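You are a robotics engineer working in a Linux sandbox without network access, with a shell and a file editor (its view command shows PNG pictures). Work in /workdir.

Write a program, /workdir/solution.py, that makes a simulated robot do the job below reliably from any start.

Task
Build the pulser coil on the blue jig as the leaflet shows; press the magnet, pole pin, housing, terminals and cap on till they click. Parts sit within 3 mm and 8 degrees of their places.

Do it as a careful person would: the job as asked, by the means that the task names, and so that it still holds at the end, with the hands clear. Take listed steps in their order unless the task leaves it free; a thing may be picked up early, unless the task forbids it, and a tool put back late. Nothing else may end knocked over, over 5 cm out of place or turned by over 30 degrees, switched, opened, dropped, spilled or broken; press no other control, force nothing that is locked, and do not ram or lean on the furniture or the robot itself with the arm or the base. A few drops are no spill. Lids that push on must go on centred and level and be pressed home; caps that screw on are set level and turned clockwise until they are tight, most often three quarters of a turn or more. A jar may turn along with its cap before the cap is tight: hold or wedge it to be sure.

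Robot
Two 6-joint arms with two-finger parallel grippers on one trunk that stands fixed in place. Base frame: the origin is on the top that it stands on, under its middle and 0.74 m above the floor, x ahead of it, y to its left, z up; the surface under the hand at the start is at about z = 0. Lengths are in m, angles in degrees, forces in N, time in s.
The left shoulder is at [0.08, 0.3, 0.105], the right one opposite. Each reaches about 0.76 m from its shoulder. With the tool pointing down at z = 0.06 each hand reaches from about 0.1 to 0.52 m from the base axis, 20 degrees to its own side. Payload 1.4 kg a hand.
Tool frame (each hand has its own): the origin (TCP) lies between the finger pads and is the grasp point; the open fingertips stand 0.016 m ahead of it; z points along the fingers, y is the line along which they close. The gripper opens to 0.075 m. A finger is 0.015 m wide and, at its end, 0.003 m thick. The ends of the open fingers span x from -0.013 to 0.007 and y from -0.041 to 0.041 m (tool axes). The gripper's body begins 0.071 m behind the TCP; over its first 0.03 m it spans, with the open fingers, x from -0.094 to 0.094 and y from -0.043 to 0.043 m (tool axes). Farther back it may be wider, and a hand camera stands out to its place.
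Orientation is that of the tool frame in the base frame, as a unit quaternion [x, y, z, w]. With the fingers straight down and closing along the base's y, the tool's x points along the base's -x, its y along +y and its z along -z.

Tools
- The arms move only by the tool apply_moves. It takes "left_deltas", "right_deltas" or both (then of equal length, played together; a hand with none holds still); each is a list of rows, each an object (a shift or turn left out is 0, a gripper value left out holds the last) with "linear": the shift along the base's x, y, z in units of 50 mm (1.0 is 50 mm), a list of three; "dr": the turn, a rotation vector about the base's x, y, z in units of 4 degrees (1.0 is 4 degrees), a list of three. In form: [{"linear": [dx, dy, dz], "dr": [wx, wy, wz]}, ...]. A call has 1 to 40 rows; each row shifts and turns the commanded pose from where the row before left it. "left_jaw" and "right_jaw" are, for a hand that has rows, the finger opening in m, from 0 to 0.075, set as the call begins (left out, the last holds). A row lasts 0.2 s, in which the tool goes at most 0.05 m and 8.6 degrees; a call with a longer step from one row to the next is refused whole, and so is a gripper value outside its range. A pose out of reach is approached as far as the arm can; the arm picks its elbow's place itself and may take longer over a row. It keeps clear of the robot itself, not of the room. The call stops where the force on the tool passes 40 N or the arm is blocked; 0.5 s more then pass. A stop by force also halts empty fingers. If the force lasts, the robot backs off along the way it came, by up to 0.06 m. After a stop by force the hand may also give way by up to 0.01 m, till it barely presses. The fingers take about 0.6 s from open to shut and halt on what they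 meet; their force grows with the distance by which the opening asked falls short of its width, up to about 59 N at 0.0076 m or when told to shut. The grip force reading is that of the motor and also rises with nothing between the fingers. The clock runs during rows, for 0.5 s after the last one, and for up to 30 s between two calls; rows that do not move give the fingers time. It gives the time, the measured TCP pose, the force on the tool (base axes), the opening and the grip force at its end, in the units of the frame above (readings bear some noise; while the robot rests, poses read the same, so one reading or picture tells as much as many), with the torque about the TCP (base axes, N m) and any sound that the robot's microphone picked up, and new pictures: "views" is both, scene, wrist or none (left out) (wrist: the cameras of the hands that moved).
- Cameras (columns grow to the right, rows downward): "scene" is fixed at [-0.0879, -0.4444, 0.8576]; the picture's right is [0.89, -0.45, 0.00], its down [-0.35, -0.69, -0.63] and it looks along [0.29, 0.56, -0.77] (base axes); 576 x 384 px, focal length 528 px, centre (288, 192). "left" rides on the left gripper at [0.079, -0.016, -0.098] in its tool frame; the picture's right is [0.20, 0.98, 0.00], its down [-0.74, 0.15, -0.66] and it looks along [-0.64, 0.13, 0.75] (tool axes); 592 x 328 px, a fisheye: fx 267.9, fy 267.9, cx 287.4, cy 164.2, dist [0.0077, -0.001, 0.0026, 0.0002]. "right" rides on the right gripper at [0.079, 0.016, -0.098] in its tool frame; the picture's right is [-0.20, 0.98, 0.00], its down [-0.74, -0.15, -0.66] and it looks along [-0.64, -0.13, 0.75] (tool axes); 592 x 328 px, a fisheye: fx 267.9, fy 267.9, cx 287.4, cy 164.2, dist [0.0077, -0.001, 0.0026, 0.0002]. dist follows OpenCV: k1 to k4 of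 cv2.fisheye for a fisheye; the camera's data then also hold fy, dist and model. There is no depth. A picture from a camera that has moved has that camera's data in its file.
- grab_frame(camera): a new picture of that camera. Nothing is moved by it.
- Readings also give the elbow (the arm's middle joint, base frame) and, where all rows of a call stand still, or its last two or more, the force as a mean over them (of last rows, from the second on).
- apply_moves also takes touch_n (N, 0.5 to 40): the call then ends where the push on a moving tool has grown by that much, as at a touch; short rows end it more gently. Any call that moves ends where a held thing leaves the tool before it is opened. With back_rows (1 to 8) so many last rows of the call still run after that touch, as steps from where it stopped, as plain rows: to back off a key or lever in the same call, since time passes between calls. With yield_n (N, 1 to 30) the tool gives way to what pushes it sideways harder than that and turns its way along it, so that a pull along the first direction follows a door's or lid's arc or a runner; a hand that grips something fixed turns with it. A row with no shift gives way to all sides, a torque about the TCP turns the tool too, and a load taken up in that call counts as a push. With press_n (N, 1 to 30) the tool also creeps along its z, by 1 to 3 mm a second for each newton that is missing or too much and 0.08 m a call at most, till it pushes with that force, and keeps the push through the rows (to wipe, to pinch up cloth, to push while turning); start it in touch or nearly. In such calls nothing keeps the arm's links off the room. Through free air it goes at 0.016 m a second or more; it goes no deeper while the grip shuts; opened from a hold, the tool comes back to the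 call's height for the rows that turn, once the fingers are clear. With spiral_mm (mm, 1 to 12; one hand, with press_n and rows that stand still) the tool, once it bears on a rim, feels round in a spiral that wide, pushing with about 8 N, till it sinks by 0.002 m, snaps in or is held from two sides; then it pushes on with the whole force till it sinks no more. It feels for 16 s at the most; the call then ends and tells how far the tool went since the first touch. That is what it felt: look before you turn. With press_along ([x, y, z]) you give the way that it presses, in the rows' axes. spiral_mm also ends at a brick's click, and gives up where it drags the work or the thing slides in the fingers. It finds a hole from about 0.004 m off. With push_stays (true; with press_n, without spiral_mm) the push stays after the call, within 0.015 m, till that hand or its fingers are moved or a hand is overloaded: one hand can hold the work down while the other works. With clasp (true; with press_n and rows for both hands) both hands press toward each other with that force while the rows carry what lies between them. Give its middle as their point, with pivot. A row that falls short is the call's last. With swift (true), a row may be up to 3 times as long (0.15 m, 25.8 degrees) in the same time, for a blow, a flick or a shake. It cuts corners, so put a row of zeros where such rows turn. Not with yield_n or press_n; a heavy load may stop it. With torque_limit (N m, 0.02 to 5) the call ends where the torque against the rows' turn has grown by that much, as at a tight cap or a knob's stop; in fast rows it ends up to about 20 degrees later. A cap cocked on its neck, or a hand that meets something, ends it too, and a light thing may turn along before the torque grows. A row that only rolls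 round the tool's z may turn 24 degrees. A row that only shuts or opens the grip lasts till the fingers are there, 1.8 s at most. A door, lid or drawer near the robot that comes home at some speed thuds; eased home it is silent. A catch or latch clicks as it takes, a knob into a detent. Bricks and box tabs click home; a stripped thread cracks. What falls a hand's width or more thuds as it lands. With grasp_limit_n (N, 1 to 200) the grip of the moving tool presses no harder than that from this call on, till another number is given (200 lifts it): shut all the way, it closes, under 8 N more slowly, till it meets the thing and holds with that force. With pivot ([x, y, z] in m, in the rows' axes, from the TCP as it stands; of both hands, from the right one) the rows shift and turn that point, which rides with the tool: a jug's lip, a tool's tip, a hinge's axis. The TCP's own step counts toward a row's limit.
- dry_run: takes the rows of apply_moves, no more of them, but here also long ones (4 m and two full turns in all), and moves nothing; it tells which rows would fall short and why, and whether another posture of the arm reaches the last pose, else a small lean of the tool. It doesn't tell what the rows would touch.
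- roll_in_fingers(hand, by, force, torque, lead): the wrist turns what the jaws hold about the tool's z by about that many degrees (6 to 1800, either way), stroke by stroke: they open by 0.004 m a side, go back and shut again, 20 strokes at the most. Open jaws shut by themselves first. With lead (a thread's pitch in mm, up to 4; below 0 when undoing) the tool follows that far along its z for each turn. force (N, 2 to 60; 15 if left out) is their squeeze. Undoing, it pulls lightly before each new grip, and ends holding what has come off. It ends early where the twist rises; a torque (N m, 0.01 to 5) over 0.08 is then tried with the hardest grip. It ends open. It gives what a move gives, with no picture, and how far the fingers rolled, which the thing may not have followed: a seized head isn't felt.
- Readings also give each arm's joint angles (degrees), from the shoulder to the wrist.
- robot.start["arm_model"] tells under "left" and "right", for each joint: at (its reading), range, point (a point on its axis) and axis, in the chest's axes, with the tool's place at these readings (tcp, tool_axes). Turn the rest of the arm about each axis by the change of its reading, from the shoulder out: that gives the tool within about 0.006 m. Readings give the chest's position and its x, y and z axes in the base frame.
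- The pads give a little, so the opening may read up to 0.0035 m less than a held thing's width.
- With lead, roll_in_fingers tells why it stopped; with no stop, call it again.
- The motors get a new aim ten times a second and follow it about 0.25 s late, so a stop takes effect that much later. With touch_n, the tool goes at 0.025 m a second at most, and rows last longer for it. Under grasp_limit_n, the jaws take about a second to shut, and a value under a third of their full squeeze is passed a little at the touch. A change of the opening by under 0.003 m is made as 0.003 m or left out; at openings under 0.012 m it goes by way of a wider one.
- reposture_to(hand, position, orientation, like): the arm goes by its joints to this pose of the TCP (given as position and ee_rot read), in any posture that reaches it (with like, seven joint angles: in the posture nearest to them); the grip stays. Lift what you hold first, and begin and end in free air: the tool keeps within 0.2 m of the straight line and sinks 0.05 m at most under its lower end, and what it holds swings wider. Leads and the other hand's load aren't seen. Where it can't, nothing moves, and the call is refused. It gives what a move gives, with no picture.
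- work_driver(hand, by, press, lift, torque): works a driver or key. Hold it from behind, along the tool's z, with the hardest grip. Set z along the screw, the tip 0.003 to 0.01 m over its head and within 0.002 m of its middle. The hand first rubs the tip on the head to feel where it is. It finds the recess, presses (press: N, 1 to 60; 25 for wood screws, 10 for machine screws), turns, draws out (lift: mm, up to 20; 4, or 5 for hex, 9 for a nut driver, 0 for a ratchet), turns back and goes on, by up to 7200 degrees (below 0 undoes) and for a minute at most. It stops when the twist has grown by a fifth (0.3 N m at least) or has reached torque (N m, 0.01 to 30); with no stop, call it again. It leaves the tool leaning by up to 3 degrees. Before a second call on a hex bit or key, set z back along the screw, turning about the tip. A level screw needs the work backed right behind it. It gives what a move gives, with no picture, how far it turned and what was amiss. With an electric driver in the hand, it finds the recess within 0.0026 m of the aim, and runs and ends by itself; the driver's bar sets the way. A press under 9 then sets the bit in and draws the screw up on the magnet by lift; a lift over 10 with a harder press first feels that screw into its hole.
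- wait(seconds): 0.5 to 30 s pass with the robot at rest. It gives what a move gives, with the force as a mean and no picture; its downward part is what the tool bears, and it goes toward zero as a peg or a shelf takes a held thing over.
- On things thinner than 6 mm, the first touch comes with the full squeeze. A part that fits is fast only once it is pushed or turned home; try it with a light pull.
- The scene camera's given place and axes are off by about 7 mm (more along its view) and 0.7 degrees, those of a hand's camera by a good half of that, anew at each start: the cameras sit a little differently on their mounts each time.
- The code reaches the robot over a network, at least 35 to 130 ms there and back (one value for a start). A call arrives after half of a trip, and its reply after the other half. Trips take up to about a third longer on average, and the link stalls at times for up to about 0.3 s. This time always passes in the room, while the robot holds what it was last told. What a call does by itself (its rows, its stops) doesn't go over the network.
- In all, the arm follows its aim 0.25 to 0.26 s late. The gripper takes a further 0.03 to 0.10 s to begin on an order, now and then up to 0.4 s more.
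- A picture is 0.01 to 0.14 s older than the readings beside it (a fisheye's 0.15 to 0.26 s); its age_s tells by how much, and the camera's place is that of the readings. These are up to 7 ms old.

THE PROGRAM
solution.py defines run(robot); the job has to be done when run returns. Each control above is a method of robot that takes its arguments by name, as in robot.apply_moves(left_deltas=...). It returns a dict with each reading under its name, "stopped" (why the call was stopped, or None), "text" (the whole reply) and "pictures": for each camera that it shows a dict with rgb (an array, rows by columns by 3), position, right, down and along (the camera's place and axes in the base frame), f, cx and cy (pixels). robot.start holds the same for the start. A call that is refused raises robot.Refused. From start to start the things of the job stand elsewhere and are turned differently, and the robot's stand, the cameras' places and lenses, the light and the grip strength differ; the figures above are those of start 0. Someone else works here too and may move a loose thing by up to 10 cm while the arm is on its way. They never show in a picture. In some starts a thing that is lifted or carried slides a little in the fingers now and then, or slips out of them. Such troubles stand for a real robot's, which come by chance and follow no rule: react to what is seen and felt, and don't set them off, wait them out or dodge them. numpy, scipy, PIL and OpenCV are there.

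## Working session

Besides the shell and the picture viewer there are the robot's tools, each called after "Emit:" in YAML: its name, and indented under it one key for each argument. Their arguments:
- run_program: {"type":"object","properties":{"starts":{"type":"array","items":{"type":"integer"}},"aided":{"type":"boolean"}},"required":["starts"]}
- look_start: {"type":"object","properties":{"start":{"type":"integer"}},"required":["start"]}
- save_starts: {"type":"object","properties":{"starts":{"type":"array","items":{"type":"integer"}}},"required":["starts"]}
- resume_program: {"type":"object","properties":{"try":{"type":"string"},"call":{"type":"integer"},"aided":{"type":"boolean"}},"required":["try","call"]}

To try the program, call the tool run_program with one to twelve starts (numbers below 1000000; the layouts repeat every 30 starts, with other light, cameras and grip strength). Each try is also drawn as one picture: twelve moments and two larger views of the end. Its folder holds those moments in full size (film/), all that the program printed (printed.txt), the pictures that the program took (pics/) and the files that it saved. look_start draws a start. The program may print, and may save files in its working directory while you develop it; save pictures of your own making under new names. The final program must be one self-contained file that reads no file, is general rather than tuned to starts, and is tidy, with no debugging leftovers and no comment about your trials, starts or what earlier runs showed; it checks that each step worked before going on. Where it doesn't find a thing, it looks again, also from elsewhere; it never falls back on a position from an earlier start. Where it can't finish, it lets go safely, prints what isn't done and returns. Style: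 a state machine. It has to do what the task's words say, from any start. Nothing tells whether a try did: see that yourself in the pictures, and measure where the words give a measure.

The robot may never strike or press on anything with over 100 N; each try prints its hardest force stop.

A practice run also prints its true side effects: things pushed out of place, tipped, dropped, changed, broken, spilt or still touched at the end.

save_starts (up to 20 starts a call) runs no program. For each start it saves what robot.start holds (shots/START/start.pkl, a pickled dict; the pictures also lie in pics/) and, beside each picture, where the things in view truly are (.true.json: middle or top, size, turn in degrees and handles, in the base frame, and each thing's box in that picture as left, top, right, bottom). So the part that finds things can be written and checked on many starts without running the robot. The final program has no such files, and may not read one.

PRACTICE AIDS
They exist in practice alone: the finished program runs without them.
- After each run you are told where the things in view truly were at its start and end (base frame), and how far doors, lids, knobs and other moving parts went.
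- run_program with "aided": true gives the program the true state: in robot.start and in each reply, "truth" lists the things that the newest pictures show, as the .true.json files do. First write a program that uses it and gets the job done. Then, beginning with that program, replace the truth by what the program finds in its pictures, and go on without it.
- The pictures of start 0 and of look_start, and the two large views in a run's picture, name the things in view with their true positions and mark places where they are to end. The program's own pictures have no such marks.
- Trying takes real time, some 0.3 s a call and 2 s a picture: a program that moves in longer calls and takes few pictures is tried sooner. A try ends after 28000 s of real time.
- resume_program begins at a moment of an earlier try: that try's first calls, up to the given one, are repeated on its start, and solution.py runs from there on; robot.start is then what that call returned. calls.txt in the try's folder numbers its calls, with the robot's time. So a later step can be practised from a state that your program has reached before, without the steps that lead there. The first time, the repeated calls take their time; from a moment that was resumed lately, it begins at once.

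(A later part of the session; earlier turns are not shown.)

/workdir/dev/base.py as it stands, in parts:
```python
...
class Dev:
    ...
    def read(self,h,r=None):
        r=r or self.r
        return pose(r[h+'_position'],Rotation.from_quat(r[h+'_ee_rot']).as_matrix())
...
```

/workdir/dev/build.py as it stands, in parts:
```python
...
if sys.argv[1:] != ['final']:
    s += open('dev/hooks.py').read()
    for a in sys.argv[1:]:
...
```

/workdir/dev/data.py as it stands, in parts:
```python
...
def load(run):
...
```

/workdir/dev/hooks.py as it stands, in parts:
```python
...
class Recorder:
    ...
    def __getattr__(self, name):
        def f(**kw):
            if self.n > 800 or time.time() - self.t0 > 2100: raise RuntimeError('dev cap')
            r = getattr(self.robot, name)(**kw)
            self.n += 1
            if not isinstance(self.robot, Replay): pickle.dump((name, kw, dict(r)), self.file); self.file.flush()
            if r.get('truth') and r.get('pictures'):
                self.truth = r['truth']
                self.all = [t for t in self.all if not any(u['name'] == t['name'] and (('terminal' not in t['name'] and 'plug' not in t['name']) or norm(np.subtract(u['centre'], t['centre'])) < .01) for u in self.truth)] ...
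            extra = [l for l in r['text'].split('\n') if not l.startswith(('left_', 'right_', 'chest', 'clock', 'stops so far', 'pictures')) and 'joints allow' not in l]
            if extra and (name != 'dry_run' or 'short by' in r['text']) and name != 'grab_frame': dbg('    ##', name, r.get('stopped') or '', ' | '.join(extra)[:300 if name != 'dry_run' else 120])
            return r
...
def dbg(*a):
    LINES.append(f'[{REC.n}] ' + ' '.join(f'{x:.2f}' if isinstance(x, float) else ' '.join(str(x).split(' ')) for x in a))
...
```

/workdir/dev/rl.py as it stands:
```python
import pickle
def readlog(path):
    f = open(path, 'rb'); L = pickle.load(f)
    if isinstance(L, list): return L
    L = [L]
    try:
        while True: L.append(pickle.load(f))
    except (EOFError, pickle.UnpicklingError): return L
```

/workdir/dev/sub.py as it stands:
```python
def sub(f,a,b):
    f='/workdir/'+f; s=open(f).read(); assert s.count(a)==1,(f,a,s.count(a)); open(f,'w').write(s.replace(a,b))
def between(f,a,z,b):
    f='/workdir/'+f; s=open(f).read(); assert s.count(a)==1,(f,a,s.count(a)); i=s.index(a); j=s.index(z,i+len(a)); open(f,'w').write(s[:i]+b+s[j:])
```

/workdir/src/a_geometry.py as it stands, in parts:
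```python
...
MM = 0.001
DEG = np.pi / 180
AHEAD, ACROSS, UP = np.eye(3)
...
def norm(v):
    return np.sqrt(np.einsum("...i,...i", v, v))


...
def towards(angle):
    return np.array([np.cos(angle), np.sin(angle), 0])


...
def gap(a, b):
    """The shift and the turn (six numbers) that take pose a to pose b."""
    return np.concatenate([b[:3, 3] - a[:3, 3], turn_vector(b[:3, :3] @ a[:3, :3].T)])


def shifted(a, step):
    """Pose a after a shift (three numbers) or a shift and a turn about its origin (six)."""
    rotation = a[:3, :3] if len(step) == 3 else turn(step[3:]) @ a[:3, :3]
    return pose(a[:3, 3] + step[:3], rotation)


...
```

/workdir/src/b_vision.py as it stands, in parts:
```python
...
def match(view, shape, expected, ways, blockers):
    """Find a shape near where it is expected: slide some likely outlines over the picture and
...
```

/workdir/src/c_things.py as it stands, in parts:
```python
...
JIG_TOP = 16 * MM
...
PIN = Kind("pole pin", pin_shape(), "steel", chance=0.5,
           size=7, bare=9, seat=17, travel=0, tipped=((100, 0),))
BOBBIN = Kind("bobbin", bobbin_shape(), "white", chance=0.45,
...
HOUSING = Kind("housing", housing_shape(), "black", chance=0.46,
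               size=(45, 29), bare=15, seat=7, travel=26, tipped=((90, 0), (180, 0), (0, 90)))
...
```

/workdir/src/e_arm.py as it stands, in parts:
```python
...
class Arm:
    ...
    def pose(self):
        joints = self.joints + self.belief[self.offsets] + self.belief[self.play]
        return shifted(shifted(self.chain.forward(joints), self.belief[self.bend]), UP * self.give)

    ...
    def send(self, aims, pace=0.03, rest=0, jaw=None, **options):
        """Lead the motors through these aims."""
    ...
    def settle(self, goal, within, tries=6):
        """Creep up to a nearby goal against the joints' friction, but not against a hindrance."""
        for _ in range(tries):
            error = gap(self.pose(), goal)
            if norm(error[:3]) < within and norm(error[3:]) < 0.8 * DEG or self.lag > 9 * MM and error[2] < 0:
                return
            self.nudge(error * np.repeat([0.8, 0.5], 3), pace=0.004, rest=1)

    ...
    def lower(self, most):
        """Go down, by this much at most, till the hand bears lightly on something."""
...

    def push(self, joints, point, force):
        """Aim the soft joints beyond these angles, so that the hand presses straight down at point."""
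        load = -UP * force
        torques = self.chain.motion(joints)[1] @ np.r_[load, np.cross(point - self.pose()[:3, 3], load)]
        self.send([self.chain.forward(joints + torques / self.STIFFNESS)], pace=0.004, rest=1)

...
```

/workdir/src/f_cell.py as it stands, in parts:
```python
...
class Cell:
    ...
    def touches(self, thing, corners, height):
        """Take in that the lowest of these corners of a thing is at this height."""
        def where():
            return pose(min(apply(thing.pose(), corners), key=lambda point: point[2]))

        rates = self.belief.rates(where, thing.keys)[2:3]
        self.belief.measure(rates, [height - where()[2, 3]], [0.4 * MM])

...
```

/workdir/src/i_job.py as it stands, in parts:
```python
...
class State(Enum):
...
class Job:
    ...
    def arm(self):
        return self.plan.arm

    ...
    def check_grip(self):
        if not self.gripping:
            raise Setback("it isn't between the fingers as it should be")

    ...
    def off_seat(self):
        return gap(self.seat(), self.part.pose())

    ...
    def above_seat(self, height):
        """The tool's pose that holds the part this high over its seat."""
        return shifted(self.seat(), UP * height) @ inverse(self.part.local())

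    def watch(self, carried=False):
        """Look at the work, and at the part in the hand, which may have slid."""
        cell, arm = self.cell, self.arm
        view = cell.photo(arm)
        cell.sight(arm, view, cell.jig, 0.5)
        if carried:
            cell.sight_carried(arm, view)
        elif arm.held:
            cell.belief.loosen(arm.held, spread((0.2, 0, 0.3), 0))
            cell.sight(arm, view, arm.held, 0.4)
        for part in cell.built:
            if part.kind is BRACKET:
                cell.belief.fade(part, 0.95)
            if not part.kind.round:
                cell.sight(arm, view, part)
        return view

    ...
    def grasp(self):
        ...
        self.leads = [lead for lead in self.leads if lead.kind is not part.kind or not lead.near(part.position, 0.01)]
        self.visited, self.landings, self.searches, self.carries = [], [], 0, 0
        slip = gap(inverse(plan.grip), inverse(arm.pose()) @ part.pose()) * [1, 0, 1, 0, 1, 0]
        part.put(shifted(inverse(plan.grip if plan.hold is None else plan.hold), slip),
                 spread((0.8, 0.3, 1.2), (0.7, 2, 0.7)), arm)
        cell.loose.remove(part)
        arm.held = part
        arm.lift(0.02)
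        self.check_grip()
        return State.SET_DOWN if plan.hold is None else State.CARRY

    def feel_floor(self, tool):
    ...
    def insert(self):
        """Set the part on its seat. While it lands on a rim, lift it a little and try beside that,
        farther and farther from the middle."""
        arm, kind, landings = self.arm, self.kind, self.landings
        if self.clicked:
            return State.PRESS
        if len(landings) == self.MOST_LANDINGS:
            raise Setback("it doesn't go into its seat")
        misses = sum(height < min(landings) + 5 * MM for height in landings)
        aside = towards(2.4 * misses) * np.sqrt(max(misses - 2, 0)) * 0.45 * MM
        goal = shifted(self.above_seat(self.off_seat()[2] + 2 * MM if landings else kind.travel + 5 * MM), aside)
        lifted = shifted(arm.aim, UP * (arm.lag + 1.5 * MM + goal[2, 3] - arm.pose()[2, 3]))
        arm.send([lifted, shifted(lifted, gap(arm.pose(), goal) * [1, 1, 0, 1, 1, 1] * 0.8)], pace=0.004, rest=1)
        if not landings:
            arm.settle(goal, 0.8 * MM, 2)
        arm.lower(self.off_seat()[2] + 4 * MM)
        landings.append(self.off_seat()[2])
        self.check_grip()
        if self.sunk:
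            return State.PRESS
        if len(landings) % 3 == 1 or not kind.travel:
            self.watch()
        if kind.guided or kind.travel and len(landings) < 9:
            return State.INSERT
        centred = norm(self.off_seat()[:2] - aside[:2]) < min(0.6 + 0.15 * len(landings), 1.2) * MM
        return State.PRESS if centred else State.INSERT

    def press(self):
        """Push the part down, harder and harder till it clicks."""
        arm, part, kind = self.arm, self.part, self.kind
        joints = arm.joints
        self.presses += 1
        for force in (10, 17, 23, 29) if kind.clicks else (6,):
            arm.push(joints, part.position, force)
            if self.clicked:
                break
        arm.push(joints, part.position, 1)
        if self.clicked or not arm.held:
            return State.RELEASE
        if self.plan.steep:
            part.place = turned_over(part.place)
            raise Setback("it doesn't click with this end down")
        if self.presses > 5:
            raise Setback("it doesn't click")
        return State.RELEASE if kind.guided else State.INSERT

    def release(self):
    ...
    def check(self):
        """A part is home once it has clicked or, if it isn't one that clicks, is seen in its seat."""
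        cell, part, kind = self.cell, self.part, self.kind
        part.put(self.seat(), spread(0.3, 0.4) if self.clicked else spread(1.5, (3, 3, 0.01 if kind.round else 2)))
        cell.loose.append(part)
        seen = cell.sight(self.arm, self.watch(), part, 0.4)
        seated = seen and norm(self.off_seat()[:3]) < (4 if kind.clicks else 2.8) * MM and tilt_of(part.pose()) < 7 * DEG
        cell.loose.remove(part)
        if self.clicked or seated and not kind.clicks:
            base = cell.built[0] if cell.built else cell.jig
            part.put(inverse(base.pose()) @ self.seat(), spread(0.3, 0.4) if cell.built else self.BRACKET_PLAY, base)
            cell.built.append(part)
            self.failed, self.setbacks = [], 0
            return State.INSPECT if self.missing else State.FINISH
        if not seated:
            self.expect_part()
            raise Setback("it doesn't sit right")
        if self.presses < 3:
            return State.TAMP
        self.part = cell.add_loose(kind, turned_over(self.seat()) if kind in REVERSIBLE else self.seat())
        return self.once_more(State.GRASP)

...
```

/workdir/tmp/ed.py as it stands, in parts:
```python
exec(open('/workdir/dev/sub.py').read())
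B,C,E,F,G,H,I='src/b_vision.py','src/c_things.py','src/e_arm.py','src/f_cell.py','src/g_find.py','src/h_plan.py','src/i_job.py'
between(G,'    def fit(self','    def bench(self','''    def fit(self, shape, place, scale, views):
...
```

```bash
cd /workdir && for r in $(ls runs | grep "^01[5789]"); do dev/d $r 300 | grep -B3 -A7 "== PRESS pole pin" | grep "see pole pin\|heard\|push 29\|lowered\|PRESS" | sed -E 's/.*lowered off \[ *([^ ]+) +([^ ]+) +([^ ]+).*/off \1 \2 \3/; s/.* at (\[[^]]*\]) tilt ([0-9.]+) true (.*)/at \1 t\2 true \3/; s/.*heard: (.*)/\1@/; s/.*push 29.*/NO@/; s/\[([0-9]+)\] == PRESS.*/P\1/' | tr '\n' ' ' | tr '@' '\n' | sed "s/^/$r /" | tr -s ' '; echo; done | grep P
```

```text
015_start14 at [-1.2 -0.5 46.] t0.3 true [-1. -0. 47.] 2 at [-0.8 -0.9 45.3] t1.0 true [-1. -0. 47.] 2 P205 snap
015_start17 at [-0.4 -0.3 46.7] t0.4 true [0. -1. 47.] 2 at [0.5 -0.3 45.7] t3.1 true [0. -1. 47.] 2 P430 snap
015_start2 at [-1. 0.3 46.5] t0.5 true [-1. 2. 47.] 9 at [-1. 0.1 46.6] t0.5 true [-1. 2. 47.] 9 P200 NO
015_start2 off -1.4 1.9 1.3 at [-0.5 0.4 46.8] t0.3 true [0. 2. 47.] 9 at [-0.5 0.4 47.] t0.3 true [0. 2. 47.] 9 P214 NO
015_start2 off -2.5 1.9 1.1 at [-0. 0.4 46.8] t0.6 true [0. 2. 47.] 9 at [-0. 0.4 46.9] t0.8 true [0. 2. 47.] 9 P231 NO
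015_start2 off -3.9 3.5 0.2 at [-0.8 0.3 46.6] t0.0 true [0. 2. 47.] 8 at [-0.7 0.2 46.7] t0.1 true [0. 2. 47.] 8 P245 NO
015_start2 off -2.7 2.8 0.1 at [0.2 0.4 47.] t0.3 true [0. 2. 47.] 8 at [0.1 0.5 47.3] t0.6 true [0. 2. 47.] 8 P258 NO
015_start2 off 0.1 2.7 1.2 at [-0.1 3.6 46.4] t0.7 true [0. 5. 47.] 7 at [-0.1 3.3 45.9] t0.8 true [0. 5. 47.] 7 P268 NO
015_start2 at [-0.8 0.3 47.1] t0.3 true [0. 2. 47.] 8 at [-0.9 0.7 47.7] t0.7 true [0. 2. 47.] 8 P286 NO
015_start2 off -4.1 4. -0.1 at [-0.7 0.2 46.8] t0.1 true [0. 2. 47.] 8 at [-0.8 0.5 47.3] t0.5 true [0. 2. 47.] 8 P300 NO
015_start2 off -4.3 2.9 -0.3 at [0.1 0.2 46.7] t0.3 true [0. 2. 47.] 8 at [-0. 0.7 47.4] t0.3 true [0. 2. 47.] 8 P321 NO
015_start2 off -3.9 3.6 0.3 at [0.2 0.2 46.7] t0.2 true [1. 2. 47.] 7 at [0.2 0.4 47.1] t0.5 true [1. 2. 47.] 7 P334 NO
015_start2 off -2.9 5.5 -0.1 at [2.2 1.7 46.6] t0.2 true [2. 3. 47.] 7 at [2.1 1.9 46.7] t0.5 true [2. 3. 47.] 7 P348 NO
015_start2 off 0.7 3.8 0.5 at [0.5 4.7 45.5] t0.5 true [1. 6. 46.] 8 at [0.5 4.6 45.] t3.2 true [1. 6. 46.] 8 P358 NO
015_start2 at [-0.4 0.2 45.8] t0.4 true [-1. -1. 47.] 1 at [-0.3 0.2 46.1] t3.1 true [-1. -1. 47.] 1 P513 snap
015_start6 at [-4.6 12.9 43.9] t3.0 true [-2. 13. 41.] 2 at [-6.3 14.6 43.3] t17.8 true [-2. 13. 41.] 2 P567 at [-0.4 -1.2 45.2] t0.0 true [-1. 17. 41.] 0 
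015_start7 at [-0.9 -0.5 45.8] t1.2 true [-1. 1. 47.] 3 at [-0.9 -0.5 45.8] t1.0 true [-1. 1. 47.] 3 P202 snap
017_start65 at [-0.6 0.4 42.1] t0.2 true [1. -1. 46.] 2 at [-0.2 -0.1 40.7] t0.3 true [1. -1. 46.] 2 P199 NO
017_start65 off 0.7 -0.3 -4.9 at [0.1 -0.1 40.9] t0.2 true [2. -1. 46.] 2 at [-0. 0.1 40.4] t0.5 true [2. -1. 46.] 2 P208 NO
017_start65 off 0.4 1.4 -4.6 at [-0.3 0.9 39.9] t0.8 true [1. 0. 46.] 2 at [-0.4 1.1 40.2] t0.9 true [1. 0. 46.] 2 P216 NO
017_start65 off 2. 0.8 -5.4 at [-0.6 -0.7 38.] t0.5 true [1. -2. 46.] 0 at [-1.4 0.7 38.4] t0.5 true [1. -2. 46.] 0 P229 NO
017_start65 off 1.9 -1.4 -7. at [0.4 -1.9 37.8] t0.7 true [2. -3. 46.] 1 at [0.5 -2. 38.2] t0.7 true [2. -3. 46.] 1 P237 NO
017_start65 off 0.7 1. -6.7 at [-0.5 0.7 38.4] t1.2 true [1. 0. 46.] 1 at [-0.4 0.5 38.4] t1.2 true [1. 0. 46.] 1 P245 NO
017_start65 at [0.5 -0.5 45.4] t0.3 true [1. -1. 46.] 2 at [-2.1 -1.9 40.5] t1.7 true [1. -1. 46.] 2 P306 NO
017_start65 off -0.7 0.6 0.1 at [-0.3 -1. 45.4] t0.5 true [0. -1. 46.] 1 at [-0.3 -1. 45.6] t0.5 true [0. -1. 46.] 1 P316 NO
017_start65 off 0.7 0.8 0.3 at [0.7 -0.2 45.2] t0.1 true [1. 0. 46.] 1 at [-1.8 -1.5 41.4] t0.3 true [1. 0. 46.] 1 P327 NO
017_start65 off 2.3 0.8 -0. [342] r see pole pin out of view at [0.6 -0.2 45.1] t0.1 true [1. 0. 46.] 1 P342 NO
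017_start65 off -0.2 1.7 0. at [0.2 0.5 45.] t0.1 true [1. 0. 46.] 1 at [0.2 0.4 45.1] t0.1 true [1. 0. 46.] 1 P353 NO
017_start65 off -2.6 2. -0.6 at [1.7 0.1 53.5] t0.1 true [1. 0. 54.] 1 at [1.3 -0.1 54.] t0.1 true [1. 0. 54.] 1 P374 NO
017_start65 at [-0.5 -0.9 46.4] t0.3 true [0. -1. 46.] 1 at [-0.7 -0.9 46.7] t0.3 true [0. -1. 46.] 1 P456 NO
017_start65 off 0. 0.2 8.3 at [0.1 1. 53.6] t0.3 true [1. 1. 53.] 1 at [-0.2 0.8 54.4] t0.3 true [1. 1. 53.] 1 P467 NO
017_start65 off 0.1 2.4 1.2 at [0.1 1.9 46.4] t0.1 true [1. 2. 46.] 1 at [-4.5 -0.8 45.4] t0.1 true [1. 2. 46.] 1 P478 NO
017_start65 off -0.2 2.5 1.1 at [0.6 0.1 49.5] t0.2 true [1. 0. 48.] 1 at [0.4 -0. 49.7] t0.2 true [1. 0. 48.] 1 P499 NO
017_start65 off 4.3 2.1 1.6 at [1.3 -0.2 54.5] t0.3 true [2. 0. 54.] 1 at [1. -0.4 54.8] t0.2 true [2. 0. 54.] 1 P515 NO
017_start65 off 0.8 1.6 6.7 at [1. 1.2 52.2] t0.3 true [2. 1. 51.] 1 at [0.7 1. 52.9] t0.3 true [2. 1. 51.] 1 P525 NO
017_start65 at [0.4 0.1 41.6] t0.1 true [-3. -1. 46.] 3 [606] r see pole pin out of view P606 NO
017_start65 off 0.4 3.2 1.4 at [-0.7 1.9 43.] t0.2 true [-4. 0. 48.] 3 at [-0.8 1.8 43.1] t0.2 true [-4. 0. 48.] 3 P626 NO
018_start61 at [-0.6 0. 45.7] t1.0 true [0. -1. 47.] 2 P193 snap
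018_start64 at [-0.8 0.1 45.5] t0.5 true [-1. 0. 47.] 1 P321 snap
018_start66 at [-0.8 -0.8 45.5] t0.6 true [-1. -0. 47.] 1 P193 snap
018_start71 at [-1.1 -0.9 45.8] t0.4 true [-1. 1. 47.] 3 P186 snap
018_start74 at [-0.7 -0.4 46.] t0.2 true [0. -0. 47.] 1 P203 snap
018_start75 [362] l see pole pin out of view P362 snap
018_start79 at [0.2 -0.5 46.] t0.4 true [1. -1. 47.] 1 P280 snap
018_start80 at [-0.5 -0.6 46.2] t0.3 true [0. -0. 47.] 1 P183 snap
018_start89 at [0.2 0.2 46.3] t0.2 true [1. 1. 47.] 1 P541 snap
019_start104 at [-0.2 -1.3 45.] t0.1 true [-1. 1. 47.] 6 P249 NO
019_start104 off 1.9 -0.6 -0.3 at [-0.3 -1. 44.6] t0.1 true [-1. 1. 47.] 7 P275 NO
019_start104 off 1.9 -0.5 -0.2 at [-2.2 1.2 44.5] t0.4 true [-3. 3. 47.] 7 P296 NO
019_start104 off 1.2 -2. -0.7 at [-2.4 2.6 43.7] t0.1 true [-4. 5. 46.] 8 P333 NO
019_start104 off 1.3 -2. -0.9 at [0.5 -1. 44.5] t0.4 true [-1. 1. 47.] 9 P342 NO
019_start104 off 2.4 -0.7 -1.3 at [0.4 -0.9 44.8] t0.3 true [-1. 2. 47.] 9 P360 NO
019_start104 at [-0.8 0.9 46.2] t0.5 true [-1. -0. 47.] 1 P423 snap
019_start105 at [-0.2 0. 45.5] t2.3 true [1. -0. 47.] 0 P244 snap
019_start109 at [-1.1 -0.5 46.3] t0.7 true [0. -1. 47.] 2 P194 snap
019_start110 at [-1. -0.8 46.3] t0.7 true [0. -0. 47.] 1 P205 snap
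019_start115 at [-0.3 0.4 46.1] t0.6 true [-1. 1. 47.] 3 P393 snap
019_start119 at [-1. -0. 46.] t0.2 true [-1. 1. 47.] 2 P286 snap
019_start91 at [-2.3 -1.1 45.5] t0.6 true [-3. -3. 47.] 3 P233 NO
019_start91 off 2. 0.5 -0.4 at [-2.3 -1.3 45.4] t0.2 true [-3. -3. 47.] 4 P250 NO
019_start91 off 1.6 0.5 0.1 at [-0. 0.5 45.5] t0.2 true [-1. -1. 47.] 4 P259 snap
019_start94 at [-1.1 -0.6 46.2] t0.8 true [-1. 1. 47.] 4 P298 snap
```

```bash
cd /workdir; dev/q 019_start110 261 412 "dry_run\|jig\|bracket\|push 1[07]\|push 23" | cut -c1-110; dev/q 019_start110 628 670 "dry_run\|jig\|bracket" | cut -c1-200; dev/tr 019_start110 662 670
```

```text
[261] bobbin ok 0.55 at [0.3 -1.1 42.2] t1.1 true [-1 -0 43] 0
[261] == INSPECT housing
[267] lead housing 0.31 [110 -258 15] t0
[267] == GRASP housing
[269] plan right at [452.2 -246.4 15.2] t0 lean 0 heading 77 55 cost 2.20 risk 0.00 seat heading 0
[272] housing ok 0.69 at [108.9 -257 15.1] t0.1 true [112 -254 15] 0
[278] housing ok 0.73 at [108.9 -257 15] t0.1 true [112 -254 15] 0
[285] grip 44.40 43.2 
[285] == CARRY housing
[288] housing ok 0.77 at [-0.3 -1 76.3] t1.2 true [1 -0 77] 0
[288] housing ok 0.77 at [-0.3 -1 76.4] t1.2 true [1 -0 77] 0
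[290] housing ok 0.78 at [-0.5 -1.3 69.3] t0.4 true [0 -0 70] 1
[290] == INSERT housing
[298] lowered off [-0.1 0.3 4.7] F5.
[299] housing ok 0.74 at [-1.5 -0.3 42.7] t0.4 true [-1 -0 43] 1
[302] lowered off [-0.7 -0.2 5.5] F5.4
[305] lowered off [-0.4 0.7 8] F5.6
[308] lowered off [1 0.9 7.8] F7.3
[309] housing ok 0.76 at [-1 2.1 45.6] t0.6 true [0 3 46] 1
[312] lowered off [-2.1 0.3 6] F4.1
[315] lowered off [-0.3 1.4 8.4] F3.9
[318] lowered off [0.5 -0.4 7.8] F5.9
[319] housing ok 0.74 at [0.1 0.4 45.5] t0.4 true [1 1 46] 2
[321] lowered off [0.2 -1.2 7.4] F4.5
[324] lowered off [0.3 -1 7.6] F4.3
[327] lowered off [-0.5 0.2 7.8] F4.8
[328] housing ok 0.74 at [0.4 0.3 45.5] t0.2 true [1 1 46] 2
[331] lowered off [-0.2 -1.8 5.7] F5.5
[333] lowered off [0.3 0.1 7.4] F5.
[336] lowered off [0.2 0.6 7.7] F4.1
[337] housing ok 0.74 at [0.4 1.1 45.5] t0.7 true [1 2 46] 1
[340] lowered off [0.2 -0.1 7.4] F5.
[343] lowered off [-0.7 0.8 7.5] F4.9
[345] lowered off [0.2 -0.1 7.6] F4.4
[346] housing ok 0.74 at [0.3 0.9 45.5] t0.4 true [1 2 46] 2
[349] lowered off [0.1 0.5 7.4] F6.6
[352] lowered off [-0.3 0 7.7] F5.7
[355] lowered off [0.4 -1.2 7.9] F2.8
[356] housing ok 0.73 at [-0 0 45.6] t0.3 true [1 1 46] 2
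[359] lowered off [-0.1 -0 7.5] F4.2
[362] lowered off [-1.3 -0.8 5.8] F4.2
[365] lowered off [0.2 0.7 7.3] F6.1
[366] housing ok 0.77 at [0.1 1.3 45.3] t0.4 true [1 2 46] 2
[369] lowered off [-0.1 1.1 7.7] F4.9
[372] lowered off [0.6 -1.4 7.7] F3.3
[375] lowered off [0.5 -0.9 7.6] F5.
[376] housing ok 0.73 at [0.4 -0.5 45.5] t0.4 true [2 -0 46] 3
[379] lowered off [-0.7 0 7.8] F5.3
[382] lowered off [0.3 -0.1 7.7] F4.5
[384] lowered off [-0 0.5 7.9] F5.1
[385] housing ok 0.77 at [0.4 0.9 45.6] t0.3 true [2 2 46] 2
[385] !!! setback it doesn't go into its seat
[385] == RECOVER housing
[387] == SET_DOWN housing
[392] floor True tips [14.6 15.2] [0.1 0.1 7.4] 7.40
[395] == INSPECT housing
[404] lead housing 0.31 [-113 -39 15] t0
[404] == GRASP housing
[408] plan left at [230 -28 15.2] t0 lean 0 heading -122 55 cost 1.74 risk 0.00 seat heading 0
[411] housing NO 0.08 at [-112.7 -39.4 15.2] t0.0 true [-102 41 15] 0
[411] !!! setback it isn't where it was
[411] == RECOVER housing
[411] == INSPECT housing
[628] lead terminal 0.27 [-108 -46 5] t90 h-44
[628] == GRASP terminal
[630] plan right at [234.3 -35 5.3] t90 lean 30 heading -44 21 cost 9.51 risk 0.97 seat heading 44
[633] terminal ok 0.56 at [-110 -46.6 5.4] t89.9 true [-107 -46 5] 91
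[639] terminal ok 0.62 at [-110.1 -46.7 5.4] t89.9 true [-107 -46 5] 91
[642] floor True tips [8.9 2.8] [-0.4 -0.6 7.3] 7.10
[645] grip 9.40 46.5 
[645] == CARRY terminal
[648] terminal ok 0.71 at [-4.7 -10.9 75.9] t0.3 true [-1 -9 76] 1
[648] terminal ok 0.71 at [-4.2 -10.5 76] t0.5 true [-1 -9 76] 1
[648] housing ok 0.65 at [0.1 0.2 37.9] t0.8 true [0 -0 38] 0
[653] lowered off [-0.1 7.4 8.2] F3.3
[654] terminal ok 0.71 at [-0.8 -8.1 66.1] t1.9 true [2 -6 66] 1
[654] housing ok 0.60 at [-0.1 0.2 38] t0.8 true [0 -0 38] 0
[654] == INSERT terminal
[659] lowered off [5.1 4.4 7.6] F2.3
[660] terminal ok 0.67 at [3.5 -11.1 66.2] t1.8 true [7 -8 66] 1
[660] housing ok 0.56 at [-0.2 0.1 37.9] t0.8 true [0 -0 38] 0
[663] lowered off [0.2 -1.5 2.7] F4.7
[663] == PRESS terminal
[664] push 10 off [-3.7 -2.8 0.5] F11.9
[665] ## stopped in row 17 (right hand): the arm was blocked; the commanded pose is now the measured one heard: snap | stopped in row 17 (right hand): the arm was blocked
[665] !!! setback the right arm was stopped
[665] == RECOVER terminal
[665] == RELEASE terminal
[668] == CHECK terminal
[669] housing ok 0.63 at [0.2 0.2 38] t0.7 true [0 1 38] 0
[669] terminal ok 0.63 at [-0.3 -15.4 58.8] t0.0 true [0 -15 59] 0
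[669] == INSPECT cap
662 r cmd [  0.    0.  -12.4] 7 went [ 1.9  1.5 -4. ] F [-0.3 -0.6  2.5] w 9.4 t 945.6
663 r cmd [ 0.  0. -4.] 3 went [ 1.2 -0.1  0.1] F [-1.7 -3.7  4.7] w 9.4 t 946.8
664 r cmd [-35.5 -38.4 -60.5] 21 went [-3.8 -1.3 -4.1] F [-2.2 -2.1 11.9] w 9.4 t 951.6
665 r cmd [-32.5 -35.1 -36.5] 17 went [2.  1.6 3. ] F [-4.3 -5.5  5. ] w 9.4 t 956.1
666 r cmd [0. 0. 0.] 3 went [-0.8  0.1 -2.5] F [ 0.1 -0.2  1.2] w 17.3 t 957.6
668 r cmd [-0.1  0.  -0.1] 1 went [-0.3 -0.9 27.4] F [-0.6 -0.1 -0.2] w 17.3 t 959.3
```

```bash
cd /workdir && cat > tmp/t15.py <<'EOF'
import re,glob,pickle,numpy as np
np.set_printoptions(precision=2,suppress=True,linewidth=170)
exec(open('/workdir/dev/rl.py').read())
S=[]
for d in sorted(glob.glob('/workdir/runs/01[89]_*')):
    L=readlog(d+'/log.pkl'); seq=None
    for l in open(d+'/dbg.txt'):
        m=re.match(r'\[(\d+)\] == (\w+) ?(.*) cpu',l)
        if m:
            if seq and len(seq[2])>0: S.append(seq)
            seq=(d[-12:],m[3],[],int(m[1])) if m[2]=='INSERT' else None; continue
        m=re.match(r'\[(\d+)\]\s+lowered off \[([^\]]*)\] F \[([^\]]*)\] lag \[([^\]]*)\]',l)
        if m and seq:
            n=int(m[1]); h='left' if 'left_deltas' in L[n][1] else 'right'; p=np.array(L[n][2][h+'_position'])*1e3
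            o=p[:2]-[60,300 if h=='left' else -300]; o/=np.hypot(*o); R=np.array([o,[-o[1],o[0]]])
            if not seq[2]: R0=R
            off,lag=(np.array(m[i].split(),float) for i in (2,4))
            seq[2].append((R0@p[:2],R0@lag[:2],R0@off[:2],off[2]))
pickle.dump(S,open('/workdir/tmp/land.pkl','wb'))
EOF
python3 tmp/t15.py; cat > tmp/t16.py <<'EOF'
import pickle,numpy as np
np.set_printoptions(precision=2,suppress=True,linewidth=170)
S=pickle.load(open('/workdir/tmp/land.pkl','rb'))
for k in (0,1):
    X=[];Y=[]
    for _,kind,q,_ in S:
        for i in range(2,len(q)):
            a,b=q[i-1],q[i]; mean=np.mean([x[1][k] for x in q[:i]])
            X.append([(b[0]+b[1]-a[0]-a[1])[k],a[1][k]-mean,1]); Y.append((b[0]-a[0])[k])
    X,Y=np.array(X),np.array(Y); ok=(abs(X[:,0])<4)&(abs(X[:,1])<4); X,Y=X[ok],Y[ok]; c=np.linalg.lstsq(X,Y,rcond=None)[0]; print('rad tan'.split()[k],len(Y),c,'res',(Y-X@c).std(),'cmd sd',X[:,0].std())
for kind in ('bracket','magnet','pole pin','bobbin','housing','terminal','cap'):
    Q=[q for _,k,q,_ in S if k==kind]; print(kind,[len(q) for q in Q]); E=np.array([q[-1][2] for q in Q]); F=np.array([q[0][2] for q in Q]); print('   last',E.mean(0),E.std(0),'first',F.mean(0),F.std(0))
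for r,k,q,n in S:
    if len(q)>7 and k!='pole pin': print(r,k,n,' '.join(f'{x[2][0]:.1f},{x[2][1]:.1f}:{x[3]:.0f}' for x in q))
EOF
python3 tmp/t16.py
```

```text
rad 231 [0.66 0.43 0.01] res 0.9526920899151889 cmd sd 1.108568272295658
tan 233 [ 0.6   0.49 -0.04] res 0.7176524955577895 cmd sd 1.1404195182119676
bracket [1, 1, 1, 1, 1, 1, 2, 1, 1, 1, 1, 1, 1, 1, 1, 1, 2, 1, 3, 1]
   last [-0.24 -0.24] [0.55 0.58] first [ 0.04 -0.19] [0.57 0.59]
magnet [2, 2, 2, 1, 1, 19, 4, 19, 1, 1, 1, 5, 2, 8, 1, 1, 2, 1, 2, 2, 1, 1]
   last [0.27 0.16] [0.43 0.83] first [0.42 0.23] [0.84 0.59]
pole pin [2, 2, 1, 2, 1, 1, 1, 1, 1, 6, 5, 4, 8, 1, 3, 1, 1, 1, 2, 3, 1, 5, 3, 1, 3]
   last [ 0.31 -0.18] [1.04 0.48] first [ 0.83 -0.2 ] [0.88 0.61]
bobbin [1, 2, 1, 1, 2, 1, 1, 1, 2, 2, 1, 1, 1, 1, 1, 1, 2]
   last [0.24 0.17] [0.62 0.75] first [0.57 0.26] [1.44 0.66]
housing [2, 19, 7, 6, 3, 15, 3, 2, 3, 1, 2, 9, 2, 28, 1, 9, 4, 4]
   last [0.1  0.23] [0.4  0.77] first [0.45 0.05] [0.81 0.69]
terminal [1, 3, 1, 2, 6, 1, 2, 5, 1, 3, 2, 2, 3, 2, 1, 3, 1, 1, 10, 5, 3, 1, 5, 1, 1, 2, 1, 3, 10, 1, 1, 11]
   last [-0.4   0.14] [0.43 0.73] first [0.24 0.03] [1.35 0.61]
cap [2, 7, 4, 2, 2, 1, 1, 5, 14, 8, 2, 8, 1, 1, 1, 1, 1, 7, 1, 8, 1, 2, 2, 2, 1, 3, 2, 1]
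   last [0.44 0.03] [1.22 1.09] first [0.58 0.27] [1.93 1.47]
/018_start64 housing 407 0.5,-1.1:25 0.5,0.8:25 -0.5,0.4:25 0.9,-0.6:4 0.2,-0.4:5 -0.0,0.6:5 0.0,1.3:5 -0.7,0.5:5 -0.4,-1.2:5 0.4,-0.6:7 0.7,-1.0:7 1.4,0.2:7 1.4,1.1:7 -0.2,1.3:5 -0.4,1.8:6 -0.3,1.9:5 -1.5,-0.5:5 -2.6,-1.1:7 0.2,-2.4:7
/018_start71 cap 455 2.2,6.3:1 -2.0,2.3:5 -5.1,-5.4:6 -3.8,-4.1:6 2.2,-2.4:6 4.2,-0.4:6 1.3,1.0:5 1.2,3.6:3 2.9,6.8:2 -1.3,1.6:5 -7.7,-7.2:6 -7.8,-7.2:6 2.8,2.4:5 2.6,1.9:5
/018_start71 cap 555 -0.4,-0.9:1 -0.3,-0.9:1 1.0,-0.8:4 -0.1,-0.5:1 0.2,0.1:1 0.3,-0.3:1 2.1,0.8:3 -0.5,-0.5:0
/018_start74 housing 383 -0.3,0.9:6 0.5,-1.2:9 0.4,-0.5:8 -0.4,0.0:9 0.4,-0.0:9 1.0,0.2:7 0.5,1.3:8 0.0,0.9:9 -0.7,-0.6:9 0.3,-0.2:7 0.9,-1.2:7 3.6,0.9:9 1.1,1.2:7 0.6,0.5:6 -0.0,0.6:2
/018_start75 magnet 135 1.3,0.3:4 0.2,-0.3:3 -0.8,-0.2:4 0.3,0.1:4 1.1,-1.7:4 1.2,-0.1:4 -0.7,-0.2:4 -1.2,1.1:4 -0.8,-0.2:4 0.8,-1.4:4 1.3,-1.1:4 2.8,-0.5:4 2.0,0.5:4 1.2,1.6:4 -1.5,3.0:5 -2.2,2.0:4 -1.1,0.5:4 -2.6,-2.1:4 -0.8,-2.3:4
/018_start79 magnet 133 0.0,0.2:4 0.4,-0.5:4 0.6,0.1:4 0.7,-0.8:4 0.8,-0.3:4 0.7,0.3:4 -0.5,0.8:4 -1.3,0.4:4 -1.9,-0.5:4 1.2,-0.6:3 1.3,-0.7:3 2.7,0.3:4 2.0,1.1:4 0.5,1.5:4 -1.6,1.3:4 -2.4,1.1:4 -2.1,-0.2:4 -2.1,-0.8:4 0.5,-1.9:4
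/018_start79 cap 528 6.2,1.1:-1 2.6,1.0:-3 2.6,0.5:-3 2.2,0.3:-3 2.5,0.4:-3 2.1,0.6:-3 2.4,1.0:-3 -0.1,-0.9:-2
/018_start79 cap 700 -2.4,-0.5:0 -1.1,-0.8:0 -0.3,-0.4:1 3.0,3.6:4 1.3,4.1:8 1.7,3.3:8 -1.8,-0.7:8 1.0,-2.6:6
019_start104 terminal 739 1.1,-0.7:7 -1.1,0.2:6 0.2,0.2:7 0.3,-2.1:7 -0.1,0.8:7 0.7,-0.4:7 1.1,0.3:7 -1.1,-0.3:7 -0.2,-0.6:6 0.1,0.2:1
019_start105 magnet 154 2.0,-1.3:5 1.0,-0.3:5 -0.0,0.4:5 0.2,-0.8:5 0.3,-0.3:4 0.3,0.2:5 -0.3,0.3:5 0.7,0.4:-0
019_start105 housing 416 1.9,-0.8:5 0.2,1.2:6 0.1,0.3:6 0.3,-0.1:6 -0.4,-0.8:6 0.1,0.4:5 0.1,0.0:6 0.7,-0.7:6 0.3,0.6:2
019_start110 housing 290 0.2,0.3:5 -0.6,0.4:6 0.3,0.8:8 1.3,-0.2:8 -1.2,1.8:6 0.9,1.2:8 0.0,-0.6:8 -0.8,-0.9:7 -0.6,-0.9:8 -0.2,0.5:8 -1.5,-1.0:6 0.3,-0.2:7 0.6,0.2:8 0.1,-0.2:7 0.1,1.1:8 0.1,-0.2:8 0.4,0.3:7 -0.2,0.2:8 -0.6,-1.1:8 -0.1,0.1:8 -1.5,0.4:6 0.7,0.3:7 0.8,0.8:8 -0.7,-1.4:8 -0.3,-1.0:8 -0.5,0.5:8 0.1,-0.3:8 0.4,0.3:8
019_start115 housing 480 0.3,-0.9:26 0.5,1.0:25 0.5,-0.3:5 0.3,0.1:5 -0.1,-0.3:4 0.0,0.0:5 -0.5,-0.5:4 -0.4,0.5:5 -0.3,0.3:1
019_start119 terminal 445 -0.4,0.2:7 1.0,-0.7:8 0.6,-0.7:7 -0.5,-0.2:8 -0.8,-1.1:7 1.8,-0.4:7 -1.3,0.2:7 0.4,-0.2:7 0.4,0.1:7 -1.2,0.5:1
/019_start94 terminal 496 -1.9,0.5:8 0.1,0.6:8 0.8,0.5:8 0.2,1.4:8 -0.3,-0.1:8 -0.6,0.0:8 0.2,0.5:8 -0.4,0.0:8 0.7,-0.2:8 -0.5,0.1:8 -0.7,-0.8:2
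```

```bash
cd /workdir
dev/tr 019_start110 605 611 | cut -c1-100; dev/tr 019_start104 639 643 | cut -c1-100; dev/tr 019_start104 780 784 | cut -c1-100; python3 - <<'EOF'
exec(open('/workdir/dev/rl.py').read()); L=readlog('/workdir/runs/019_start110/log.pkl')
for n in (605,609,663,664,665): print(n,L[n][2]['right_joint angles'],L[n][2]['left_joint angles'])
print(L[0][2]['arm_model']['right']['range'])
EOF
```

```text
605 r cmd [ 0.   0.  -3.9] 2 went [ 0.2 -0.3 -0.3] F [-1.7 -1.5  3.6] w 9.6 t 856.4
606 r cmd [ -3.2 -13.5 -39.8] 12 went [-0.8  0.  -2.7] F [-0.6 -0.8 10.7] w 9.6 t 859.4
607 r cmd [ -2.9 -12.5 -31.3] 10 went [ 0.2 -0.7 -1.7] F [-0.6  1.2 17.3] w 9.6 t 862.0
608 r cmd [ -2.4 -12.4 -25.5] 9 went [-0.8  0.2 -1.3] F [-0.3 -0.1 22. ] w 9.6 t 864.5
609 r cmd [ -2.3 -13.8 -24.1] 8 went [-0.2 -1.8 -2.4] F [-1.6 -0.9 28.9] w 9.6 t 866.6
610 r cmd [ 11.4  51.2 123.1] 35 went [1.4 2.2 8.1] F [0.  0.4 1.8] w 9.6 t 874.3
611 r cmd [0. 0. 0.] 3 went [0. 0. 0.] F [-0.9 -0.5  2.3] w 9.6 t 875.5
639 l cmd [ 0.   0.  -4.2] 3 went [ 0.4 -0.7 -0.2] F [0.1 0.1 2.4] w 9.5 t 898.8
640 l cmd [ -1.6  10.4 -37.8] 11 went [ 0.4  0.1 -3. ] F [-0.2  0.8 10.8] w 9.5 t 901.6
641 l cmd [ -2.3  11.9 -30.1] 10 went [-0.3  0.4 -2.4] F [ 0.1  0.3 17.1] w 9.5 t 904.1
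642 l cmd [  5.7 -24.2  70.6] 20 went [-0.4 -1.1  4.3] F [-0.1  2.3  2.1] w 9.5 t 908.7
643 l cmd [0. 0. 0.] 3 went [ 0.5 -0.3 -1.3] F [-0.5  0.6  0.9] w 17.5 t 910.1
780 r cmd [ 0.  0. -2.] 2 went [ 1.3 -1.3  0.2] F [-0.4  0.3  2.3] w 9.5 t 1101.3
781 r cmd [  0.  -13.8 -38.6] 12 went [ 0.3 -1.4 -3.6] F [-1.2  1.   9.9] w 9.5 t 1104.3
782 r cmd [ -2.9 -13.4 -30.8] 10 went [-0.4  0.3 -2.8] F [-0.1  0.5 16.7] w 9.5 t 1106.9
783 r cmd [ 6.  26.8 72.8] 21 went [0.5 0.8 5.1] F [0.5 0.7 1.9] w 9.5 t 1111.7
784 r cmd [0. 0. 0.] 3 went [ 0.   0.2 -0.7] F [0.4 0.6 0.6] w 17.5 t 1112.9
605 [21.7, 39.4, 0.0, 92.8, 60.5, 31.5, 70.6] [-11.6, 1.0, 0.0, 100.5, 78.2, 89.2, 1.9]
609 [21.6, 40.4, 0.0, 92.7, 61.1, 32.6, 69.6] [-11.6, 1.0, 0.0, 100.6, 78.2, 89.2, 1.9]
663 [48.1, -4.1, 0.0, 140.6, -16.8, 93.5, -1.4] [-11.6, 0.9, 0.0, 100.6, 78.2, 89.2, 1.9]
664 [48.2, -4.3, 0.0, 141.3, -16.7, 93.2, -0.9] [-11.6, 0.9, 0.0, 100.6, 78.2, 89.1, 1.9]
665 [48.2, -4.2, 0.0, 141.4, -18.0, 93.3, -1.1] [-11.7, 0.9, 0.0, 100.6, 78.2, 89.1, 1.9]
[[-148.0, 173.0], [-88.0, 118.0], [0.0, 0.0], [2.0, 175.0], [-88.0, 88.0], [2.0, 178.0], [-118.0, 118.0]]
```

```bash
cd /workdir && python3 - <<'EOF'
exec(open('dev/sub.py').read())
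sub('src/c_things.py','size=7, bare=9, seat=17, travel=0','size=7, bare=9, seat=18, travel=0')
sub('src/e_arm.py','''    def push(self''','''    def wobble(self):
        """Rock the hand a little to all sides."""
        tilts = [(towards(a) + UP * np.sin(1.5 * a)) * 3 * DEG for a in np.arange(24) * 30 * DEG]
        self.send([shifted(self.aim, np.r_[0, 0, 0, tilt]) for tilt in tilts] + [self.aim], rest=1)

    def push(self''')
between('src/i_job.py','        aside = towards(2.4 * misses)','    def press(self)','''        aside = towards(2.4 * misses) * np.sqrt(max(misses - 2, 0)) * 0.55 * MM
        goal = shifted(self.above_seat(self.off_seat()[2] + 2 * MM if landings else kind.travel + 5 * MM), aside)
        lifted = shifted(arm.aim, UP * (arm.lag + 1.5 * MM + goal[2, 3] - arm.pose()[2, 3]))
        arm.send([lifted, shifted(lifted, gap(arm.pose(), goal) * [1, 1, 0, 1, 1, 1] * 0.8)], pace=0.004, rest=1)
        if not landings:
            arm.settle(goal, 0.8 * MM, 2)
        if arm.lower(self.off_seat()[2] + 4 * MM) and kind is PIN:
            self.rests_on_rim()
        if kind is HOUSING and not self.sunk and self.off_seat()[2] < 9 * MM:
            arm.wobble()
            arm.lower(self.off_seat()[2] + 4 * MM)
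        landings.append(self.off_seat()[2])
        self.check_grip()
        if self.sunk:
            return State.PRESS
        if len(landings) % 3 == 1 or kind is PIN:
            self.watch()
        if kind.guided or kind.travel and len(landings) < 9:
            return State.INSERT
        return State.PRESS if norm(self.off_seat()[:2] - aside[:2]) < 1.4 * MM else State.INSERT

''')
sub('src/i_job.py','''            self.check_grip()
            cell.touches(self.part, kind.shape.corners, JIG_TOP + kind.seat + kind.travel)
''','''            self.rests_on_rim()
''')
sub('src/i_job.py','''    def watch(self''','''    def rests_on_rim(self):
        self.check_grip()
        self.cell.touches(self.part, self.kind.shape.corners, JIG_TOP + self.kind.seat + self.kind.travel)

    def watch(self''')
sub('src/i_job.py','''        return State.RELEASE if kind.guided else State.INSERT
''','''        return State.RELEASE if kind.guided or kind is PIN and self.presses > 1 else State.INSERT
''')
sub('src/i_job.py','''        if self.presses < 3:
''','''        if self.presses < 3 and kind is not PIN:
''')
sub('src/i_job.py','''        farther and farther from the middle."""''','''        farther and farther from the middle. The housing is rocked over the bracket's lugs."""''')
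sub('dev/hooks.py','self.n > 800 or time.time() - self.t0 > 2100','self.n > 1100 or time.time() - self.t0 > 2700')
EOF
python3 dev/build.py aid && timeout 500 python3 dev/fake.py 011_start33 | tail -3; cat dev/build.py; python3 dev/build.py 019_start110:290
```

```text
The coil is built.
# build.py [extra dev files...] [RUN:CALL]   -> solution.py (dev build);  build.py final -> plain program
import sys, glob, pickle, base64, os
os.chdir('/workdir')
s = ''.join(open(f).read() for f in sorted(glob.glob('src/*.py')))
if sys.argv[1:] != ['final']:
    s += open('dev/hooks.py').read()
    for a in sys.argv[1:]:
        if ':' in a:
            run, n = a.split(':'); s += f"RESUME = {base64.b64encode(pickle.load(open(f'runs/{run}/ckpt.pkl', 'rb'))[int(n)])!r}\n"
        else: s += open(f'dev/{a}.py').read()
compile(s, 'solution.py', 'exec'); open('solution.py', 'w').write(s)
```

Emit:
resume_program:
  try: "019_start110"
  call: 290
  aided: true

```text
start 110: the program ran to its end; ended at 1596 s after 860 calls; force stops 0; side effects: none; picture: runs/020_start110/film.png
truly, at the start (base frame, m): coil bracket middle [0.263, 0.206, 0.012], turned -19.0 degrees; wound bobbin middle [0.385, -0.097, 0.007], turned -157.0 degrees; round magnet middle [0.415, 0.02, 0.005], turned -86.0 degrees; pole pin middle [0.18, 0.049, 0.013], turned 39.0 degrees; coil housing middle [0.452, -0.244, 0.015], turned -12.0 degrees; green terminal middle [0.288, 0.044, 0.005], turned -90.0 degrees; green terminal middle [0.203, -0.225, 0.022], turned -91.0 degrees; red pole cap middle [0.473, -0.005, 0.006], turned -160.0 degrees; yellow plug middle [0.401, 0.332, 0.007], turned -90.0 degrees; long parts board middle [0.379, 0.216, 0.005], turned -79.0 degrees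; yellow plug middle [0.401, 0.388, 0.007], turned -90.0 degrees; yellow lead middle [0.285, 0.36, 0.003]; white plug middle [0.401, 0.452, 0.007], turned -90.0 degrees; short parts board middle [0.251, -0.167, 0.009], turned -92.0 degrees; white plug middle [0.401, 0.508, 0.007], turned -90.0 degrees; white lead middle [0.285, 0.48, 0.003]
truly, at the end (base frame, m): coil bracket middle [0.34, 0.01, 0.022], turned -90.0 degrees; pole pin middle [0.34, 0.01, 0.047], turned 140.0 degrees; coil housing middle [0.34, 0.01, 0.038], turned -90.0 degrees; green terminal middle [0.288, 0.044, 0.005], turned -90.0 degrees; green terminal middle [0.203, -0.225, 0.022], turned -91.0 degrees; red pole cap middle [0.473, -0.005, 0.006], turned -160.0 degrees; yellow lead middle [0.285, 0.36, 0.003]; yellow plug middle [0.401, 0.332, 0.007], turned -90.0 degrees; white plug middle [0.401, 0.452, 0.007], turned -90.0 degrees; long parts board middle [0.379, 0.216, 0.005], turned -79.0 degrees; short parts board middle [0.251, -0.167, 0.009], turned -92.0 degrees; wiring chart middle [0.64, 0.6, 0.18], turned -90.0 degrees
housing: the left arm was stopped
Not done: housing, terminal, terminal, cap
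```

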